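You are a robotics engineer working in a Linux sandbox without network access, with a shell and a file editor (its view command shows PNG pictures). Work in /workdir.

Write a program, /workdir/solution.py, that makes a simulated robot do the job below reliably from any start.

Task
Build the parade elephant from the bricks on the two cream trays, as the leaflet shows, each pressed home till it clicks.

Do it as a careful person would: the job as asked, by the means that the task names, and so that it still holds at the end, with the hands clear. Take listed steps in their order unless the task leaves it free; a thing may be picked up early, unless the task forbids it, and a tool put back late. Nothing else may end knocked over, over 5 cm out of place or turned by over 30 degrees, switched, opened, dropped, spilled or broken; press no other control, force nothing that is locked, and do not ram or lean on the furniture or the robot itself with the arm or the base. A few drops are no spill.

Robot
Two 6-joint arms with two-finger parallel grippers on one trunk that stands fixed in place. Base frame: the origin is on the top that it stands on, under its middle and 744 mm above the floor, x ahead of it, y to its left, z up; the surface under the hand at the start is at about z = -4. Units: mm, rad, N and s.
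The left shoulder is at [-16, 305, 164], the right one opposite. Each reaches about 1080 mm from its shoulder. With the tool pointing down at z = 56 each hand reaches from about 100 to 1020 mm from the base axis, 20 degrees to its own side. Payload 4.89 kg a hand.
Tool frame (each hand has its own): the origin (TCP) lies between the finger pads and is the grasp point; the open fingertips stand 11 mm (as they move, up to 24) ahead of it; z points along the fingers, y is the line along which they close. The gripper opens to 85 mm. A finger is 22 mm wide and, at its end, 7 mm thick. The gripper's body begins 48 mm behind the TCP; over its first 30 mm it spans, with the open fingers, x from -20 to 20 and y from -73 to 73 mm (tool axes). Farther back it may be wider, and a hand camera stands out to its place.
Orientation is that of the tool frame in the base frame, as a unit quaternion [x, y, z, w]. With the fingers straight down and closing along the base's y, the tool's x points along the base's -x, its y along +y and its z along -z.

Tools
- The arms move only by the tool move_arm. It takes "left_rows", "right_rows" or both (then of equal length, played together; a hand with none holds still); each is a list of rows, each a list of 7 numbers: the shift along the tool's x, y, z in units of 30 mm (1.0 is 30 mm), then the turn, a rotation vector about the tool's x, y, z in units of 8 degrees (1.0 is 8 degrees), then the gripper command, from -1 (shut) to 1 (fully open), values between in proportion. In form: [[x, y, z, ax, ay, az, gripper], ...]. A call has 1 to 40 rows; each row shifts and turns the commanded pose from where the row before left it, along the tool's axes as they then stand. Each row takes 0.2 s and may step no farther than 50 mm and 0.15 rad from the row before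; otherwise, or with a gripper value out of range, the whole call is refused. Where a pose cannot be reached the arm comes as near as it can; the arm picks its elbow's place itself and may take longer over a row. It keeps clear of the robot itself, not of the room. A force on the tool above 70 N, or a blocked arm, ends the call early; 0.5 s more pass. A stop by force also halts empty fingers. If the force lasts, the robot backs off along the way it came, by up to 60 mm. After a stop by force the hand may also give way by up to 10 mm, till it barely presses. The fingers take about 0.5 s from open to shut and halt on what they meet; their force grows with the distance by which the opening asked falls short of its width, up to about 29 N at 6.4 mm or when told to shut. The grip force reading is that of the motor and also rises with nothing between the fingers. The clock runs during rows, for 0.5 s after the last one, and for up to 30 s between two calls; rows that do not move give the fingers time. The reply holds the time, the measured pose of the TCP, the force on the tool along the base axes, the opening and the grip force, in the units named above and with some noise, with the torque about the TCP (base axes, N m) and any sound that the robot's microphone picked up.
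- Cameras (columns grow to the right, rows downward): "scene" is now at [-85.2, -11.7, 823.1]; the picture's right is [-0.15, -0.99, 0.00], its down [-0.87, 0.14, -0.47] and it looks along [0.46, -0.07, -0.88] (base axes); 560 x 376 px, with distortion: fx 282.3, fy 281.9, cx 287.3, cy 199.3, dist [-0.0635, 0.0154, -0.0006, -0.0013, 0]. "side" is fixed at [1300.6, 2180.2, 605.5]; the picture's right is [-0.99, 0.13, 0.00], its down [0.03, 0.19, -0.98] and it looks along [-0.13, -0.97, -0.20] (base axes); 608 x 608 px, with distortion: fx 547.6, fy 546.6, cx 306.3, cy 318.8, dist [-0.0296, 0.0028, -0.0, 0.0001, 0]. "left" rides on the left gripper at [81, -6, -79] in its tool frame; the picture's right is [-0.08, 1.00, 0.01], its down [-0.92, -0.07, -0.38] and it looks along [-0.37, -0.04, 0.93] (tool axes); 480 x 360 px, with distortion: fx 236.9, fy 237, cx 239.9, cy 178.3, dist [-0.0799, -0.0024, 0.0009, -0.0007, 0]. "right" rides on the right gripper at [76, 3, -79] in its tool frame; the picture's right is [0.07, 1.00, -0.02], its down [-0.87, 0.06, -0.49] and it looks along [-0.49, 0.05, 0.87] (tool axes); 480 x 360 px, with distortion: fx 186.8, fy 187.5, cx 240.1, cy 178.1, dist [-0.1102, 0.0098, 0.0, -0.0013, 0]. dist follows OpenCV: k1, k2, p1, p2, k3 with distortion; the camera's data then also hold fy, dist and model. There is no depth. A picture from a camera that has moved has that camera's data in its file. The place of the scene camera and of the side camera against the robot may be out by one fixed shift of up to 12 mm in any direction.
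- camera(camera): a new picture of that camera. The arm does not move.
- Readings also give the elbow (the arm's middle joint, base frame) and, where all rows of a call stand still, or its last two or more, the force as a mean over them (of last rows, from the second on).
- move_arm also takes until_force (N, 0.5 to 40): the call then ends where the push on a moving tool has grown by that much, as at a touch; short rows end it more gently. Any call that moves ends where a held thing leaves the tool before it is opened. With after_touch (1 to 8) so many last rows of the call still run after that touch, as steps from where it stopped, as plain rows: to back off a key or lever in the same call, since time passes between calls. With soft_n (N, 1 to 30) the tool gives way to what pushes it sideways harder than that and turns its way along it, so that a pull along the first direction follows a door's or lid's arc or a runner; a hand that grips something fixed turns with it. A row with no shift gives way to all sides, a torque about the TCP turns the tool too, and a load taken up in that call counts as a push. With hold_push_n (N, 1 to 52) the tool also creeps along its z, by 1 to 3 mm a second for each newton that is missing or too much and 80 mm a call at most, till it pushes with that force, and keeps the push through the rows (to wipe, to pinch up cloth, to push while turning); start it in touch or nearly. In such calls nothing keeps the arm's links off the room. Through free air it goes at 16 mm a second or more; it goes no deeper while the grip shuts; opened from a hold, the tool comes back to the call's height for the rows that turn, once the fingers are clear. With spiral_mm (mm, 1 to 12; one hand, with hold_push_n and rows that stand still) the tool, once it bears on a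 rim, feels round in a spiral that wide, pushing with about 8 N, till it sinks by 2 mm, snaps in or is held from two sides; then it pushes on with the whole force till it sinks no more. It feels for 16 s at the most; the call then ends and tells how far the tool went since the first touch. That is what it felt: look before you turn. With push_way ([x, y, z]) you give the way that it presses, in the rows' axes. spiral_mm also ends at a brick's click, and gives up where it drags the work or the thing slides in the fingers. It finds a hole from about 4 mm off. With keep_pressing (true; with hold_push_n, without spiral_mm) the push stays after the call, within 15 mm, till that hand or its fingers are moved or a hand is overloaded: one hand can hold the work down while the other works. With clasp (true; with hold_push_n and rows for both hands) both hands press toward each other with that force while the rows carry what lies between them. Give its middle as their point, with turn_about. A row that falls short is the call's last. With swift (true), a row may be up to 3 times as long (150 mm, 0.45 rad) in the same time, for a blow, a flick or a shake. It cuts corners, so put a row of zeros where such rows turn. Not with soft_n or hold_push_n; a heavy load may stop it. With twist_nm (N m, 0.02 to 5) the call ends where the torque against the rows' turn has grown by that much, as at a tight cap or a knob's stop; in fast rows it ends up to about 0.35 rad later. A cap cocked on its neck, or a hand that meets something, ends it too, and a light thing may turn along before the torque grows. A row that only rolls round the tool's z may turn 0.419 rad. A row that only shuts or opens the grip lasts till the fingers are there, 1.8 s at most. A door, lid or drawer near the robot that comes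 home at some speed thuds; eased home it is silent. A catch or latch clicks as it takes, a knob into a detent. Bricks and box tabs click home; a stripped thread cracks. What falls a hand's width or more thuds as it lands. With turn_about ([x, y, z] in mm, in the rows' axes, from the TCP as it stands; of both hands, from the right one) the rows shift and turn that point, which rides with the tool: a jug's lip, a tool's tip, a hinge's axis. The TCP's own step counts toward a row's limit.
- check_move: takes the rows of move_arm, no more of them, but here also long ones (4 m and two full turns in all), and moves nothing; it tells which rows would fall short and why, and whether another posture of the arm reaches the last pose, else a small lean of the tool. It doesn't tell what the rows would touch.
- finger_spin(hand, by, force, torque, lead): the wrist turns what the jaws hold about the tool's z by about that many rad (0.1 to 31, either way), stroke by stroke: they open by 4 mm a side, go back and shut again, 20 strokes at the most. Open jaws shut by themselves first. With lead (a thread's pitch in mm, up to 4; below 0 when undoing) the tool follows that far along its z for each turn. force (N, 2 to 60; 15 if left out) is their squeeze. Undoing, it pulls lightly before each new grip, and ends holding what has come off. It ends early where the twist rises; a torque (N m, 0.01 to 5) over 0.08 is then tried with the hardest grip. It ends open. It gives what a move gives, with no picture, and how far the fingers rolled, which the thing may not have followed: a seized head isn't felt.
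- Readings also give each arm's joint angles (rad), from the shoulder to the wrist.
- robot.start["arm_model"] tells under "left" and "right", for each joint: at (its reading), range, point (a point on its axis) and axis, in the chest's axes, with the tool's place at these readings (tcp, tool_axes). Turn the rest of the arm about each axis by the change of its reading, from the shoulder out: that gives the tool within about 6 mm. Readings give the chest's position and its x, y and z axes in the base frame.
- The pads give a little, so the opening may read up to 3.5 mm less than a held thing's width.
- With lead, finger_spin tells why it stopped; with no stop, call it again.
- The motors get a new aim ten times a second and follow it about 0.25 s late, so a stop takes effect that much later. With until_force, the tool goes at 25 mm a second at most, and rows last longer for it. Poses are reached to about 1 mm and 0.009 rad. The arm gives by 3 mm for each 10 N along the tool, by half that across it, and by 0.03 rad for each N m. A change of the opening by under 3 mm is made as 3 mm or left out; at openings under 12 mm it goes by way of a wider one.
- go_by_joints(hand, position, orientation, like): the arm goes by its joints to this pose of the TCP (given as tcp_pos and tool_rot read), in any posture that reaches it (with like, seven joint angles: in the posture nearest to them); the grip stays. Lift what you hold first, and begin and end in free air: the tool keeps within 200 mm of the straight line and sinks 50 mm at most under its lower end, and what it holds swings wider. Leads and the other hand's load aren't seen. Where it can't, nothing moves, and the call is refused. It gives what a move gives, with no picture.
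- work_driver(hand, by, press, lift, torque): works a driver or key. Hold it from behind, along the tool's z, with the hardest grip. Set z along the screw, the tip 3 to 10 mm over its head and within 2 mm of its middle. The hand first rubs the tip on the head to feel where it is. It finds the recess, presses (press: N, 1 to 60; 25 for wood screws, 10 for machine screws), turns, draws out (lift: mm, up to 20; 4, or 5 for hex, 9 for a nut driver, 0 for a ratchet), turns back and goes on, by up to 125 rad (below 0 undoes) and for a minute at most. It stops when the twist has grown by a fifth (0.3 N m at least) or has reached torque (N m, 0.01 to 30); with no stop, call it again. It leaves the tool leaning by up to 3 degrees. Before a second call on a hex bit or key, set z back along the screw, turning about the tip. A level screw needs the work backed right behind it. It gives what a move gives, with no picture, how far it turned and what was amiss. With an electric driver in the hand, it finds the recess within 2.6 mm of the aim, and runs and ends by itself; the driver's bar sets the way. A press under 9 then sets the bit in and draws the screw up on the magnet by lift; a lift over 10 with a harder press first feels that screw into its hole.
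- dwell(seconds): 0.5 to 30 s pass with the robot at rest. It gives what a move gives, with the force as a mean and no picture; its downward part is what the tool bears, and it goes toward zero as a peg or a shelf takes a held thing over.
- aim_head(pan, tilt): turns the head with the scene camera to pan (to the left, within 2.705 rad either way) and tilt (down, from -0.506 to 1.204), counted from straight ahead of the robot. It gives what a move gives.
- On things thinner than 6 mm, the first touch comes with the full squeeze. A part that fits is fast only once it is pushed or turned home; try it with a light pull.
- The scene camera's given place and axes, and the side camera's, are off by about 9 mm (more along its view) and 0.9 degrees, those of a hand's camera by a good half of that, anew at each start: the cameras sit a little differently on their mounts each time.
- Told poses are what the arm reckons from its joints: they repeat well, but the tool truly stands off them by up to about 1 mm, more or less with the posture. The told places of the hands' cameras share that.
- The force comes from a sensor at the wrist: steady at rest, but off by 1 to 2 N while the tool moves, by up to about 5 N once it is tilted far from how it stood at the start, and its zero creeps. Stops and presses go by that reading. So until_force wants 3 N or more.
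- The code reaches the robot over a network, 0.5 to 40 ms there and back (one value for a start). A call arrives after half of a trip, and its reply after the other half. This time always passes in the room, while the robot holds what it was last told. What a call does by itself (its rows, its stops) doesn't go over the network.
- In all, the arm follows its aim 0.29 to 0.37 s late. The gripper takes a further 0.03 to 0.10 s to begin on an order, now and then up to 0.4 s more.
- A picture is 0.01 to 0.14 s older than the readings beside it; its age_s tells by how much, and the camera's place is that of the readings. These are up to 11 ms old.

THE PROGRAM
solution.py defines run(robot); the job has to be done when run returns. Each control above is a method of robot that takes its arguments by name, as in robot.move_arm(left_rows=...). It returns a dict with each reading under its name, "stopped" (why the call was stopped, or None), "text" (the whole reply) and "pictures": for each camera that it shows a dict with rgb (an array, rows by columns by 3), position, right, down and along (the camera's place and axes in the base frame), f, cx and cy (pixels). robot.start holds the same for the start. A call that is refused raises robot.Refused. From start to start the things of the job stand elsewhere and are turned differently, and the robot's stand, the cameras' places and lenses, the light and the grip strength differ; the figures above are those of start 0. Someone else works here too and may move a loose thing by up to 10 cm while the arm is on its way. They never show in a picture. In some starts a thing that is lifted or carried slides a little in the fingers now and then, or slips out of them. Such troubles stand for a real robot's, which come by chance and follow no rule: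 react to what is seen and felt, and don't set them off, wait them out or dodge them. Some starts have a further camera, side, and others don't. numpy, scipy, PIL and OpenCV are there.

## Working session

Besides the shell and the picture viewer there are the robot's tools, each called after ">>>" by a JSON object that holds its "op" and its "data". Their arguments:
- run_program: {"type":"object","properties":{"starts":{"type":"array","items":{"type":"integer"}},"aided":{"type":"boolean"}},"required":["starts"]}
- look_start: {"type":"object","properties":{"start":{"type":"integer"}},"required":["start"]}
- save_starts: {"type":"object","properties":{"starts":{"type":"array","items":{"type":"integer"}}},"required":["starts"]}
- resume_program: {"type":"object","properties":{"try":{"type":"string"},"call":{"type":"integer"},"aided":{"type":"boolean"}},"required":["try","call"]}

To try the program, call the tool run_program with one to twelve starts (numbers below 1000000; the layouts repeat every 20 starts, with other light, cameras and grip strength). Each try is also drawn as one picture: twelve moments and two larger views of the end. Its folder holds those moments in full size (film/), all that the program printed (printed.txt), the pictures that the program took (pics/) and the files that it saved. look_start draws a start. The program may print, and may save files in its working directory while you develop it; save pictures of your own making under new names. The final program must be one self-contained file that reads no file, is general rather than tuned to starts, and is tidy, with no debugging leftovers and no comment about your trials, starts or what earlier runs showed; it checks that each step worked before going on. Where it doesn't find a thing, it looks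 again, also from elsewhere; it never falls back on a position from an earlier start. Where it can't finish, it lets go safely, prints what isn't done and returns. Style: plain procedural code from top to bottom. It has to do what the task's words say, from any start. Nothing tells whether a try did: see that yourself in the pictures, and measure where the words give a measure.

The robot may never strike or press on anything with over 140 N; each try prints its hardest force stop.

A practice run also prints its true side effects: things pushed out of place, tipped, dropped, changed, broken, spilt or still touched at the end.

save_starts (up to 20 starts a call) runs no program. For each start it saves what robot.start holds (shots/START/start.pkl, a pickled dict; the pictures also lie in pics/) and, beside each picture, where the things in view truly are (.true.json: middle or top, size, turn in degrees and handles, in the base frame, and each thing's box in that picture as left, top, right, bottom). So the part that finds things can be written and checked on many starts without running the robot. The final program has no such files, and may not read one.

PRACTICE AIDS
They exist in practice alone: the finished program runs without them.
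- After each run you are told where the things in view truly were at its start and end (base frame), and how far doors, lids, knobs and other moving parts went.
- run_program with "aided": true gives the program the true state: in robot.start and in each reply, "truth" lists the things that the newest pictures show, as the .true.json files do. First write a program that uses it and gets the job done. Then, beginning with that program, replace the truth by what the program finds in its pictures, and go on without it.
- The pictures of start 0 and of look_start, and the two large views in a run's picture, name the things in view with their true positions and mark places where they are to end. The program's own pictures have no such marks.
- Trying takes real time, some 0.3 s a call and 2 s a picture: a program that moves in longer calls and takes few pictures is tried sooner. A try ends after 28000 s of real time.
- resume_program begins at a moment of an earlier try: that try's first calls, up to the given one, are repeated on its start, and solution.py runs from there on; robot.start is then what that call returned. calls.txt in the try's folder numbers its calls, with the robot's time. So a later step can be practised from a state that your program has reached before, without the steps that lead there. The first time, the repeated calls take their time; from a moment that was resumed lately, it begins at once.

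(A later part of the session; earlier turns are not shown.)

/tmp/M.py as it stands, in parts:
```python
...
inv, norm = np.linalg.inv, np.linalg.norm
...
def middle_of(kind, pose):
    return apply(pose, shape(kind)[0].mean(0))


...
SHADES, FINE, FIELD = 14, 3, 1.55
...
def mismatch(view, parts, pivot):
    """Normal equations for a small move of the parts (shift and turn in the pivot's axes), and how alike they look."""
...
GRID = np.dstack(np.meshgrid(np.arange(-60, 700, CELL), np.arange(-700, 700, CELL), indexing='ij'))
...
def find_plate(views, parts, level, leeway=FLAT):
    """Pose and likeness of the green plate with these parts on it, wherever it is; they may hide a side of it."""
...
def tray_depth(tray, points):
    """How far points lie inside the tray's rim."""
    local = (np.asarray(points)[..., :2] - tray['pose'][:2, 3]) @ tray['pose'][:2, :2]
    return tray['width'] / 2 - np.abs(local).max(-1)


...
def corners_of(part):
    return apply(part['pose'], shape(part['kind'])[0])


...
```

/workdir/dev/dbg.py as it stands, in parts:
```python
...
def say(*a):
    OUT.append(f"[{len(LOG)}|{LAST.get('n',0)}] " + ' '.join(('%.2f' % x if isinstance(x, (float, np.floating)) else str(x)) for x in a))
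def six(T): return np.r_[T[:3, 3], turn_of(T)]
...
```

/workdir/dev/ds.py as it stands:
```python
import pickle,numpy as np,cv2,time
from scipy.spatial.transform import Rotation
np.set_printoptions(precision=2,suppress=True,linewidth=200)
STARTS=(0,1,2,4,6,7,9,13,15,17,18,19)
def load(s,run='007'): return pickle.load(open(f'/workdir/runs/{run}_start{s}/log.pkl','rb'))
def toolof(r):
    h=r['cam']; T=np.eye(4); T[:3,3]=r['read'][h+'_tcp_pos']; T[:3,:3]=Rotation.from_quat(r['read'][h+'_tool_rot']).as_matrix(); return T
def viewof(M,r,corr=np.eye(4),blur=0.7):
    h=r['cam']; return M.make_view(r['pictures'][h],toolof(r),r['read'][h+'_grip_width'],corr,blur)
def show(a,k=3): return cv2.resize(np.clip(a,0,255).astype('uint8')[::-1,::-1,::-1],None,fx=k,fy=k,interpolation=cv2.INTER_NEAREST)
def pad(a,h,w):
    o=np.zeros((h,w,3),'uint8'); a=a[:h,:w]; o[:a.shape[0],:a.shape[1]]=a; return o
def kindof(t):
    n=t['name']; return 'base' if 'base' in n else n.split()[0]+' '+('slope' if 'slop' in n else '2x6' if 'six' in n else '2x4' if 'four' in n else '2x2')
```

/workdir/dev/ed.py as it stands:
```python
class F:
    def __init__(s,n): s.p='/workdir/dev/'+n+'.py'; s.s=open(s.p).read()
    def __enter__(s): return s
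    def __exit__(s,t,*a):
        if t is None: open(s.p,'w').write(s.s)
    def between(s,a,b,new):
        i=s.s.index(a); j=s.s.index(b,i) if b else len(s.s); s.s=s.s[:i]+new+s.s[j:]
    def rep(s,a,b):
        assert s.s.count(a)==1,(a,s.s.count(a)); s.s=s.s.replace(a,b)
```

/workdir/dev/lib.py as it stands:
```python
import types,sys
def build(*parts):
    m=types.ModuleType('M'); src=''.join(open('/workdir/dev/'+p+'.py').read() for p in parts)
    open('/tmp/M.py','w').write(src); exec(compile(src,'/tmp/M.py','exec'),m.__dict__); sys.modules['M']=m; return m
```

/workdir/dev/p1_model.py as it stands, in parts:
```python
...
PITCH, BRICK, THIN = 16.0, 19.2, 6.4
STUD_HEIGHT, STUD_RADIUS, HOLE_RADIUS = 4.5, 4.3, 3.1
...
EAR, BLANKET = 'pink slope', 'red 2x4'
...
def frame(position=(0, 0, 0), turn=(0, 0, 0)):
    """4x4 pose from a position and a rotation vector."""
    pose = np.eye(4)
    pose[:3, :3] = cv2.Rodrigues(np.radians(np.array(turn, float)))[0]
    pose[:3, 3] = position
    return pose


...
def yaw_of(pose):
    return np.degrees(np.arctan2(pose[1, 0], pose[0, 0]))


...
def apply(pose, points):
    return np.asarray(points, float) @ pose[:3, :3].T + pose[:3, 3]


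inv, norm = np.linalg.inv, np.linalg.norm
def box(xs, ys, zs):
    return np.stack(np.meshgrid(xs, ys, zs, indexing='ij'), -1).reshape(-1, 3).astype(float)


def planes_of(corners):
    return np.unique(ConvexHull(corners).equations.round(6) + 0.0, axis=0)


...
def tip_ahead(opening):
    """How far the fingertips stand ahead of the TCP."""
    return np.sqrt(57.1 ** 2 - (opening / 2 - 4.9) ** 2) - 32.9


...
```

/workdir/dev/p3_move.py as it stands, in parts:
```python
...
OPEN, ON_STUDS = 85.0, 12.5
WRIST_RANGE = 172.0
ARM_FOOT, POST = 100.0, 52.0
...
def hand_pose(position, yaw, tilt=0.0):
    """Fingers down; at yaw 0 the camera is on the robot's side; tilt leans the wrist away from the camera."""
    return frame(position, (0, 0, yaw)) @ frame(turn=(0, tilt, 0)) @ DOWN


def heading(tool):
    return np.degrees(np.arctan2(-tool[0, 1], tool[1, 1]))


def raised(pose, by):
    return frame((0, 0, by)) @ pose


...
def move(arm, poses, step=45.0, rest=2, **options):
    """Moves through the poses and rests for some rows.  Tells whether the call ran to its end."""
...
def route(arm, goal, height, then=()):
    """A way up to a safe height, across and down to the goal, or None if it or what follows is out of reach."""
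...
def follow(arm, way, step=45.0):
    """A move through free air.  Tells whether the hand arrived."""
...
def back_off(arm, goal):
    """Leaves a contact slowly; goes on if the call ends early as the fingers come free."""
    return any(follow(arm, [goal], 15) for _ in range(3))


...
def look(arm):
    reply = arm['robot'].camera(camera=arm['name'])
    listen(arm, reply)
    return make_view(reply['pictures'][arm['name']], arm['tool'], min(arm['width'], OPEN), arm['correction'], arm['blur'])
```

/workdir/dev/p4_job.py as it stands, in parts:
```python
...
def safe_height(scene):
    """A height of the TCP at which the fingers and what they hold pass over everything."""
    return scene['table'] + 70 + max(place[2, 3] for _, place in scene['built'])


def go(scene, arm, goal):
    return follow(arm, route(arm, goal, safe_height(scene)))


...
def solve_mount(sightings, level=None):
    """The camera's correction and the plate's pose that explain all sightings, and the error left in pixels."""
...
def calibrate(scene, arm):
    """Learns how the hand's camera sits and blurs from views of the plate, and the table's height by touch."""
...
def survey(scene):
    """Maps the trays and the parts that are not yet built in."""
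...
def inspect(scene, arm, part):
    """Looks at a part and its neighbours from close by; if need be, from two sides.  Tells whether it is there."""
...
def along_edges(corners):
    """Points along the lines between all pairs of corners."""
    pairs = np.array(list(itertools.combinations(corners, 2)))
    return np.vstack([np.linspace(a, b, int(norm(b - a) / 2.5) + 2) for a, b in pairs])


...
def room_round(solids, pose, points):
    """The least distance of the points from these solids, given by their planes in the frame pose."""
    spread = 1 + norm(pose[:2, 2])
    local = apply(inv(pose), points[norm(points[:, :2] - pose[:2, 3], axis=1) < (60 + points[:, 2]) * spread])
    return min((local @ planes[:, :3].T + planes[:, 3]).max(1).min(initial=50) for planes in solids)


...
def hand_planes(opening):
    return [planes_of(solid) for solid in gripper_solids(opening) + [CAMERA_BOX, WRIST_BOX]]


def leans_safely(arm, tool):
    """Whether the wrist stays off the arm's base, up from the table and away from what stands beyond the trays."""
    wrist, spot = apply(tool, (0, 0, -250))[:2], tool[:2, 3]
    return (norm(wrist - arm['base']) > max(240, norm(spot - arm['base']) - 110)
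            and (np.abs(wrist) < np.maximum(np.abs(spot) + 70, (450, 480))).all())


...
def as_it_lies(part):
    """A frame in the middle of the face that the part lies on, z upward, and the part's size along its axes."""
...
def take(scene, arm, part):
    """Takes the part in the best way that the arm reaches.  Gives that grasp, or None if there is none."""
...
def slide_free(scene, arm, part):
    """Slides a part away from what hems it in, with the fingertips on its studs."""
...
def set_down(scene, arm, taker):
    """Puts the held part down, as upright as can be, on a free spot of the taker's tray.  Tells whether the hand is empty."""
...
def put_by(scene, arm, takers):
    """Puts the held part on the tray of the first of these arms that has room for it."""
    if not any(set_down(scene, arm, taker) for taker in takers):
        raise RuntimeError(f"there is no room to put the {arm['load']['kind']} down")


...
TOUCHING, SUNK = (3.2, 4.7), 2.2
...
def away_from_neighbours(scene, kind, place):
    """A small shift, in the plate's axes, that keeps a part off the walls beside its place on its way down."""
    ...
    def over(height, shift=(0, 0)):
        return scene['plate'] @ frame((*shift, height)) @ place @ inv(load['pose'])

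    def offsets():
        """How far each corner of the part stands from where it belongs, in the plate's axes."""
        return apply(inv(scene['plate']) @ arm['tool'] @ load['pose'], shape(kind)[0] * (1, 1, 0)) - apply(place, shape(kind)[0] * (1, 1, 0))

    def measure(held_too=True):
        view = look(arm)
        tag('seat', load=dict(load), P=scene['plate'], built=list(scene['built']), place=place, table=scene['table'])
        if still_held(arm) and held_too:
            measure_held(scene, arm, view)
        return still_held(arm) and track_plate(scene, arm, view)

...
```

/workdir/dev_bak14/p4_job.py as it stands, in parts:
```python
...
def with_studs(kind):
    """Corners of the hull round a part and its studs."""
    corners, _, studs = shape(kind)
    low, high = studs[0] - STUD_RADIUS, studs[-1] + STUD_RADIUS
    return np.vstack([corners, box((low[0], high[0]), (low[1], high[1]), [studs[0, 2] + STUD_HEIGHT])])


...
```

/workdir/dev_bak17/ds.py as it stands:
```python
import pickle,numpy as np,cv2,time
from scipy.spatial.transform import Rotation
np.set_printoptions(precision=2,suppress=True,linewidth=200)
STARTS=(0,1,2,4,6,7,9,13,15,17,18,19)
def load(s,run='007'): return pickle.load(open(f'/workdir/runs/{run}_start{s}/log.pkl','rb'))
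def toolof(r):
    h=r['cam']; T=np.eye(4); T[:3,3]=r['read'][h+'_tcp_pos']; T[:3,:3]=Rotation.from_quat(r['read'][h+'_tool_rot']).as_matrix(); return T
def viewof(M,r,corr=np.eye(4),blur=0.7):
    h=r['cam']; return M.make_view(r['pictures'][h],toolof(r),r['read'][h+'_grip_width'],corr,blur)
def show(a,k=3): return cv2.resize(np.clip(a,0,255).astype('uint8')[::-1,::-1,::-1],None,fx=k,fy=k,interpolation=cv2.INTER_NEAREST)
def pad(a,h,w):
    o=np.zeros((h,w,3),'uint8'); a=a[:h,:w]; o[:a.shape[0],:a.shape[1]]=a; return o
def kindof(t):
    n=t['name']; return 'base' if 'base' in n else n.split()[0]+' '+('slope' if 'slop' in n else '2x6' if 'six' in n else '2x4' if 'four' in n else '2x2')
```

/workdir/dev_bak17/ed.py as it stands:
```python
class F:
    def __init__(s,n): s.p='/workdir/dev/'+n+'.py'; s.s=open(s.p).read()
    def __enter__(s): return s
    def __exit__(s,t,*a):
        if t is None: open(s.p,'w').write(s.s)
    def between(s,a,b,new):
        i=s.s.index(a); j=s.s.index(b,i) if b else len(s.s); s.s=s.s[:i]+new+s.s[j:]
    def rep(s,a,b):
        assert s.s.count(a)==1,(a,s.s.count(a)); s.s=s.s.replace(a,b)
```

```bash
cd /workdir/dev; cat > /tmp/e.py <<'E'
from ed import F
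with F('p1_model') as f:
    f.rep("""    even = 1 / (contrast + np.median(contrast) / 2 + 1e-3)[:, None]
    likeness = (even * seen * drawn).sum() / np.sqrt((even * seen ** 2).sum() * (even * drawn ** 2).sum() + 1e-6)""",
"""    even = 1 / (contrast + np.median(contrast) / 2 + 3 * GRAIN)[:, None]
    likeness = (even * seen * drawn).sum() / np.sqrt((even * (seen ** 2 + GRAIN)).sum() * (even * drawn ** 2).sum() + 1e-6)""")
    f.rep("SHADES, FINE, FIELD = 14, 3, 1.55", "SHADES, FINE, FIELD, GRAIN = 14, 3, 1.55, 0.05")
E
PYTHONPATH=. python3 /tmp/e.py; cd ..; cat > dev/t24.py <<'E'
import sys,glob; sys.path.insert(0,'/workdir/dev')
import lib; M=lib.build('p1_model','p2_find')
from M import *
from ds import *
for d in sys.argv[1:]:
    L=pickle.load(open(d+'/log.pkl','rb')); print(d)
    R=[]
    for i,r in enumerate(L):
        if r['tag']=='inspect' and r['part']['likeness']>0.6 and i<285:
            v=viewof(M,r,r['corr'],r['blur']); p=r['part']; o=[]
            for g in (0.0003,0.02,0.05,0.15,0.4):
                M.GRAIN=g; o.append(mismatch(v,[(p['kind'],p['pose'])],p['pose'])[2])
            real=any(norm((middle_of(p['kind'],p['pose'])-t['centre'])[:2])<8 for t in r['truth']) or 'plate' in p['kind']
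            if real: R.append(o)
            else: print('  false',i,p['kind'],np.array(o))
    R=np.array(R); print('  real mean',R.mean(0),'min',R.min(0),'drop',(R[:,:1]-R).max(0)); del L
E
python3 dev/t24.py runs/027_start26 runs/027_start35 runs/022_start18
```

```text
runs/027_start26
  false 130 grey slope [0.66 0.66 0.66 0.65 0.65]
  false 142 grey slope [0.63 0.63 0.63 0.63 0.62]
  false 273 grey slope [0.85 0.84 0.84 0.83 0.81]
  false 274 grey slope [0.84 0.84 0.84 0.83 0.81]
  false 275 grey slope [0.75 0.74 0.74 0.72 0.69]
  false 276 grey slope [0.87 0.87 0.86 0.86 0.84]
  false 277 grey 2x2 [0.78 0.77 0.77 0.76 0.73]
  false 278 grey slope [0.65 0.65 0.65 0.65 0.63]
  false 279 grey slope [0.73 0.72 0.72 0.7  0.67]
  false 280 grey slope [0.85 0.84 0.84 0.83 0.81]
  false 281 grey slope [0.71 0.7  0.7  0.69 0.67]
  false 282 grey slope [0.82 0.81 0.81 0.8  0.78]
  false 283 grey slope [0.76 0.76 0.76 0.74 0.72]
  false 284 grey slope [0.85 0.85 0.85 0.84 0.82]
  real mean [0.82 0.82 0.82 0.82 0.82] min [0.65 0.65 0.65 0.65 0.64] drop [0.   0.   0.   0.   0.01]
runs/027_start35
  real mean [0.79 0.79 0.79 0.78 0.78] min [0.66 0.66 0.66 0.66 0.66] drop [0.   0.   0.   0.   0.01]
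runs/022_start18
  real mean [0.83 0.83 0.83 0.83 0.82] min [0.71 0.71 0.71 0.71 0.7 ] drop [0.   0.   0.   0.01 0.02]
```

```bash
cd /workdir/dev; cat > /tmp/e.py <<'E'
from ed import F
with F('p1_model') as f:
    f.rep("""    even = 1 / (contrast + np.median(contrast) / 2 + 3 * GRAIN)[:, None]
    likeness = (even * seen * drawn).sum() / np.sqrt((even * (seen ** 2 + GRAIN)).sum() * (even * drawn ** 2).sum() + 1e-6)""",
"""    even = 1 / (contrast + np.median(contrast) / 2 + 1e-3)[:, None]
    likeness = (even * seen * drawn).sum() / np.sqrt((even * seen ** 2).sum() * (even * drawn ** 2).sum() + 1e-6)""")
    f.rep("SHADES, FINE, FIELD, GRAIN = 14, 3, 1.55, 0.05","SHADES, FINE, FIELD = 14, 3, 1.55")
with F('p4_job') as f:
    # the plate must still lie where it lay after the touch
    f.between("        back_off(arm, raised(arm['aim'], 50))\n        if touched", "    raise RuntimeError(f\"the {arm['name']} camera", """        back_off(arm, raised(arm['aim'], 70))
        if touched and abs(level - plate[2, 3]) < 7:
            arm['correction'], plate, _ = solve_mount(sightings, level)
            scene['plate'], likeness = find_plate([look(arm)], scene['built'], level)
            say('calibrated', six(arm['correction']), level, arm['blur'], six(inv(plate) @ scene['plate']), likeness)
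            if likeness > 0.5 and norm((scene['plate'] - plate)[:3, 3]) < 3:
                arm['table'] = scene['table'] = level
                return
""")
    f.rep("""        for arm in scene['arms']:
            calibrate(scene, arm)
""", """        for _ in range(3):
            for arm in scene['arms']:
                calibrate(scene, arm)
            if np.ptp([arm['table'] for arm in scene['arms']]) < 2:
                break
""")
    f.rep("""    for arm in scene['arms']:
        table &= np.abs(GRID - arm['base']).max(-1) > ARM_FOOT
    odds = np.where(np.max([tray_depth(tray, GRID) for tray in trays], 0) > 0, 0.0, np.where(table, -0.25, -np.inf))""",
"""    for arm in scene['arms']:
        table &= np.abs(GRID - arm['base']).max(-1) > ARM_FOOT
    odds = np.where(np.max([tray_depth(tray, GRID) for tray in trays], 0) > 8, 0.0, np.where(table, -0.25, -np.inf))""")
    f.rep('''    """Whether what was found for a part is not just a piece of another one."""
''', '''    """Whether what was found for a part is not just a piece of another one, or of an arm's foot."""
''')
    f.rep("""    middle = middle_of(found['kind'], found['pose'])
    return all(""", """    middle = middle_of(found['kind'], found['pose'])
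    if any(np.abs(middle[:2] - arm['base']).max() < ARM_FOOT and tray_depth(scene['trays'][arm['name']], middle) < 8
           for arm in scene['arms']):
        return False
    return all(""")
    f.between("    top = frame(summit + (0, 0, tip_ahead(ON_STUDS))", "            say('SLIDE', shift)", """    tools = [hand_pose(summit + (0, 0, 11 * np.sin(np.radians(tilt))), yaw_of(as_it_lies(part)[0]) + turn, tilt)
             @ frame((11 * (tilt > 0), 0, -tip_ahead(ON_STUDS))) for tilt in (0, 15, 30) for turn in range(0, 360, 90)]
    arm['opening'] = ON_STUDS
    for tool in tools:
        if (abs(heading(tool)) < 110 and leans_safely(arm, tool) and room_round(hand_planes(ON_STUDS), tool, points) > 0
                and follow(arm, route(arm, raised(tool, 12), safe_height(scene), [tool, frame(shift) @ tool]))):
""")
    f.rep("move(arm, [frame(shift) @ arm['aim']], 3, hold_push_n=5)", "move(arm, [frame(shift) @ arm['aim']], 3, hold_push_n=5, push_way=(-tool[2, :3]).tolist())")
    f.rep('''def fetch(scene, kind):''', '''def make_room(scene, arm, part):
    """Frees a part that the fingers cannot get round: by turns a neighbour is taken away, or it is slid aside."""
    def gap(other):
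        return room_round([planes_of(with_studs(part['kind']))], part['pose'], along_edges(corners_of(other)))

    for other in sorted(scene['loose'], key=gap) if part['tries'] % 2 else []:
        if other is not part and gap(other) < 25 and inspect(scene, arm, other) and take(scene, arm, other) and arm['load']:
            put_by(scene, arm, arm)
            return
    slide_free(scene, arm, part)


def fetch(scene, kind):''')
    f.between("def put_by(", "        raise RuntimeError(f\"there is no room", '''def put_by(scene, arm, taker):
    """Puts the held part on the taker's tray or, if there is no room, on the other one."""
    if not any(set_down(scene, arm, other) for other in sorted(scene['arms'], key=lambda other: other is not taker)):
''')
    f.rep("put_by(scene, arm, sorted(arms, key=lambda other: other is not arm))", "put_by(scene, arm, arm)")
    f.rep("put_by(scene, arm, sorted(scene['arms'], key=lambda other: other is arm))", "put_by(scene, arm, next(other for other in scene['arms'] if other is not arm))")
    f.rep("                slide_free(scene, arm, part)\n            elif arm['load'] and", "                make_room(scene, arm, part)\n            elif arm['load'] and")
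    f.rep("""        if not inspect(scene, arm, part):
            scene['false spots'].append(spot)
            survey(scene)
        elif""", """        if part['tries'] % 5 == 3:
            survey(scene)
        elif part['tries'] % 7 == 6 or not inspect(scene, arm, part):
            scene['false spots'].append(spot)
            survey(scene)
        elif""")
    f.rep("part['tries'] < 3:\n            break", "part['tries'] < 2:\n            break")
    f.rep("for _ in range(25):", "for _ in range(30):")
    f.rep("for force in (17, 24, 24, 27) if kind == EAR else (24, 24, 27, 30):", "for force in (12, 15, 18, 21, 24, 24, 27, 30):")
    f.rep("if force >= 24 and offsets()[:, 2].mean() > going_in:", "if force >= 21 and not -SUNK < offsets()[:, 2].mean() < going_in:")
    f.rep("if max(height, offsets()[:, 2].mean()) < SUNK:\n            return True\n", "if max(height, offsets()[:, 2].mean(), np.ptp(offsets()[:, 2]) / 2) < SUNK:\n            return True\n        if not ready():\n            return False\n")
    f.rep("""    if roll > WRIST_RANGE or not go(scene, arm, over(40)):
        return False
    if not (measure() and follow(""", """    def ready():
        \"\"\"Whether the part still sits straight enough, and far enough out for the fingertips to stay off what is below.\"\"\"
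        tips = apply(inv(load['pose']), box((-11, 11), [0], [tip_ahead(load['width'])]))
        return -load['pose'][2, 2] > 0.94 and tips[:, 2].min() > (STUD_HEIGHT if place[2, 3] < BRICK else -0.5)

    if roll > WRIST_RANGE or not (go(scene, arm, over(40)) and measure() and ready()):
        return False
    if not (follow(""")
    f.rep("if not (follow(arm, [over(30, away_from_neighbours(scene, kind, place))], 10)):", "if not follow(arm, [over(30, away_from_neighbours(scene, kind, place))], 10):")
E
PYTHONPATH=. python3 /tmp/e.py && sed -n '/^def seat/,/^def press_on/p;/^def fetch/,/^# ---/p' p4_job.py
```

```text
def fetch(scene, kind):
    """Gets a part of this kind into a hand, held so that it can be built in, and gives that arm."""
    def effort(part):
        on_plate = norm((part['pose'] - scene['plate'])[:2, 3]) < 100
        return part['tries'] - 2 * on_plate - (part['likeness'] > 0) / 2 - part['pose'][0, 3] / 2000

    for _ in range(30):
        parts = [part for part in scene['loose'] if kind in ([part['kind']] if part['likeness'] else look_alikes(part['kind']))]
        if not parts:
            survey(scene)
            continue
        part = min(parts, key=effort)
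        part['tries'] += 1
        spot = middle_of(part['kind'], part['pose'])[:2]
        arms = sorted(scene['arms'], key=lambda arm: -tray_depth(scene['trays'][arm['name']], spot))
        arm = arms[part['tries'] % 5 == 4]
        take_turn(scene, arm)
        if part['tries'] % 5 == 3:
            survey(scene)
        elif part['tries'] % 7 == 6 or not inspect(scene, arm, part):
            scene['false spots'].append(spot)
            survey(scene)
        elif part['kind'] == kind or part['pose'][2, 2] < UPRIGHT:
            grasp = take(scene, arm, part)
            if grasp is None:
                make_room(scene, arm, part)
            elif arm['load'] and grasp['direct']:
                return arm
            elif arm['load']:
                put_by(scene, arm, arm)
    raise RuntimeError(f'no {kind} could be taken')


# ---------------------------------------------------------------- building
def seat(scene, arm):
    """Sets the held part on its place and presses it in.  Tells whether it is there to be let go of."""
    load, kind = arm['load'], arm['load']['kind']
    place, roll = handiest_place(scene, arm, load['pose'])
    clicks, nudges = arm['clicks'], [(place @ inv(load['pose']))[:2, :2] @ nudge for nudge in NUDGES]

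    def over(height, shift=(0, 0)):
        return scene['plate'] @ frame((*shift, height)) @ place @ inv(load['pose'])

    def offsets():
        """How far each corner of the part stands from where it belongs, in the plate's axes."""
        return apply(inv(scene['plate']) @ arm['tool'] @ load['pose'], shape(kind)[0] * (1, 1, 0)) - apply(place, shape(kind)[0] * (1, 1, 0))

    def measure(held_too=True):
        view = look(arm)
        tag('seat', load=dict(load), P=scene['plate'], built=list(scene['built']), place=place, table=scene['table'])
        if still_held(arm) and held_too:
            measure_held(scene, arm, view)
        return still_held(arm) and track_plate(scene, arm, view)

    def ready():
        """Whether the part still sits straight enough, and far enough out for the fingertips to stay off what is below."""
        tips = apply(inv(load['pose']), box((-11, 11), [0], [tip_ahead(load['width'])]))
        return -load['pose'][2, 2] > 0.94 and tips[:, 2].min() > (STUD_HEIGHT if place[2, 3] < BRICK else -0.5)

    if roll > WRIST_RANGE or not (go(scene, arm, over(40)) and measure() and ready()):
        return False
    if not follow(arm, [over(30, away_from_neighbours(scene, kind, place))], 10):
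        return False
    if press(arm, 19, 6, 3) and offsets()[:, 2].mean() > 14:
        say('  BLOCKED', offsets().mean(0))
        return False
    allowed = 0.8
    while nudges and still_held(arm):
        follow(arm, [raised(arm['aim'], 3), over(9, nudges[0]), over(6.5, nudges[0])], 3)
        if not press(arm, 10, 4, 0.6):
            return False
        height = offsets()[:, 2].mean()
        say('  touch', offsets().mean(0), arm['clicks'] - clicks, arm['force'])
        if arm['clicks'] == clicks and height > SUNK:
            surprise = np.clip(height, *TOUCHING) - height
            for key in ('pose', 'gripped'):
                load[key] = load[key] @ frame((0, 0, surprise))
            seen = measure(abs(surprise) > 0.5)
            miss = norm(offsets()[:, :2] - nudges[0], axis=1).max()
            say('  miss', miss, offsets().mean(0), seen)
            if seen and miss > allowed and allowed < 1.5:
                allowed += 0.2
                continue
        going_in = max(SUNK, offsets()[:, 2].mean() - 1.5)
        for force in (12, 15, 18, 21, 24, 24, 27, 30):
            press(arm, 20, force)
            say('  PRESS', kind, tuple(nudges[0].round(1).tolist()), offsets().mean(0), arm['clicks'] - clicks, arm['force'])
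            if arm['clicks'] > clicks:
                return True
            if force >= 21 and not -SUNK < offsets()[:, 2].mean() < going_in:
                break
        height = offsets()[:, 2].mean()
        if not measure():
            return False
        say('  seen after', offsets().mean(0))
        if max(height, offsets()[:, 2].mean(), np.ptp(offsets()[:, 2]) / 2) < SUNK:
            return True
        if not ready():
            return False
        nudges, allowed = nudges[1:], 0.8
    return still_held(arm)


def press_on(scene, arm, spot, clear, force):
```

```bash
cd /workdir/dev; ls; cat mk.sh; wc -l p*.py
```

```text
base.py
cal007.pkl
dbg.py
ds.py
ed.py
fallen.pkl
geo.py
hook_drop.py
hook_x.py
lib.py
mk.sh
mont.py
odd.sh
ov.py
p1_model.py
p2_find.py
p3_move.py
p4_job.py
sm.sh
t1.py
t10.py
t11.py
t12.py
t13.py
t14.py
t15.py
t16.py
t17.py
t18.py
t19.py
t2.py
t20.py
t21.py
t22.py
t23.py
t24.py
t3.py
t4.py
t5.py
t6.py
t7.py
t8.py
t9.py
tr.py
x1.py
#!/bin/sh
# mk.sh [RUN CALL]: debug build; with arguments, resumes from the state kept at that call
cd /workdir; cat dev/p1_model.py dev/p2_find.py dev/p3_move.py dev/p4_job.py dev/dbg.py > solution.py
[ -n "$1" ] && python3 -c "import pickle;print('RESUME =',($2,pickle.load(open('$1/states.pkl','rb'))[$2],${3:-0}))" >> solution.py
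python3 -c "import solution"
  379 p1_model.py
  187 p2_find.py
  148 p3_move.py
  710 p4_job.py
 1424 total
```

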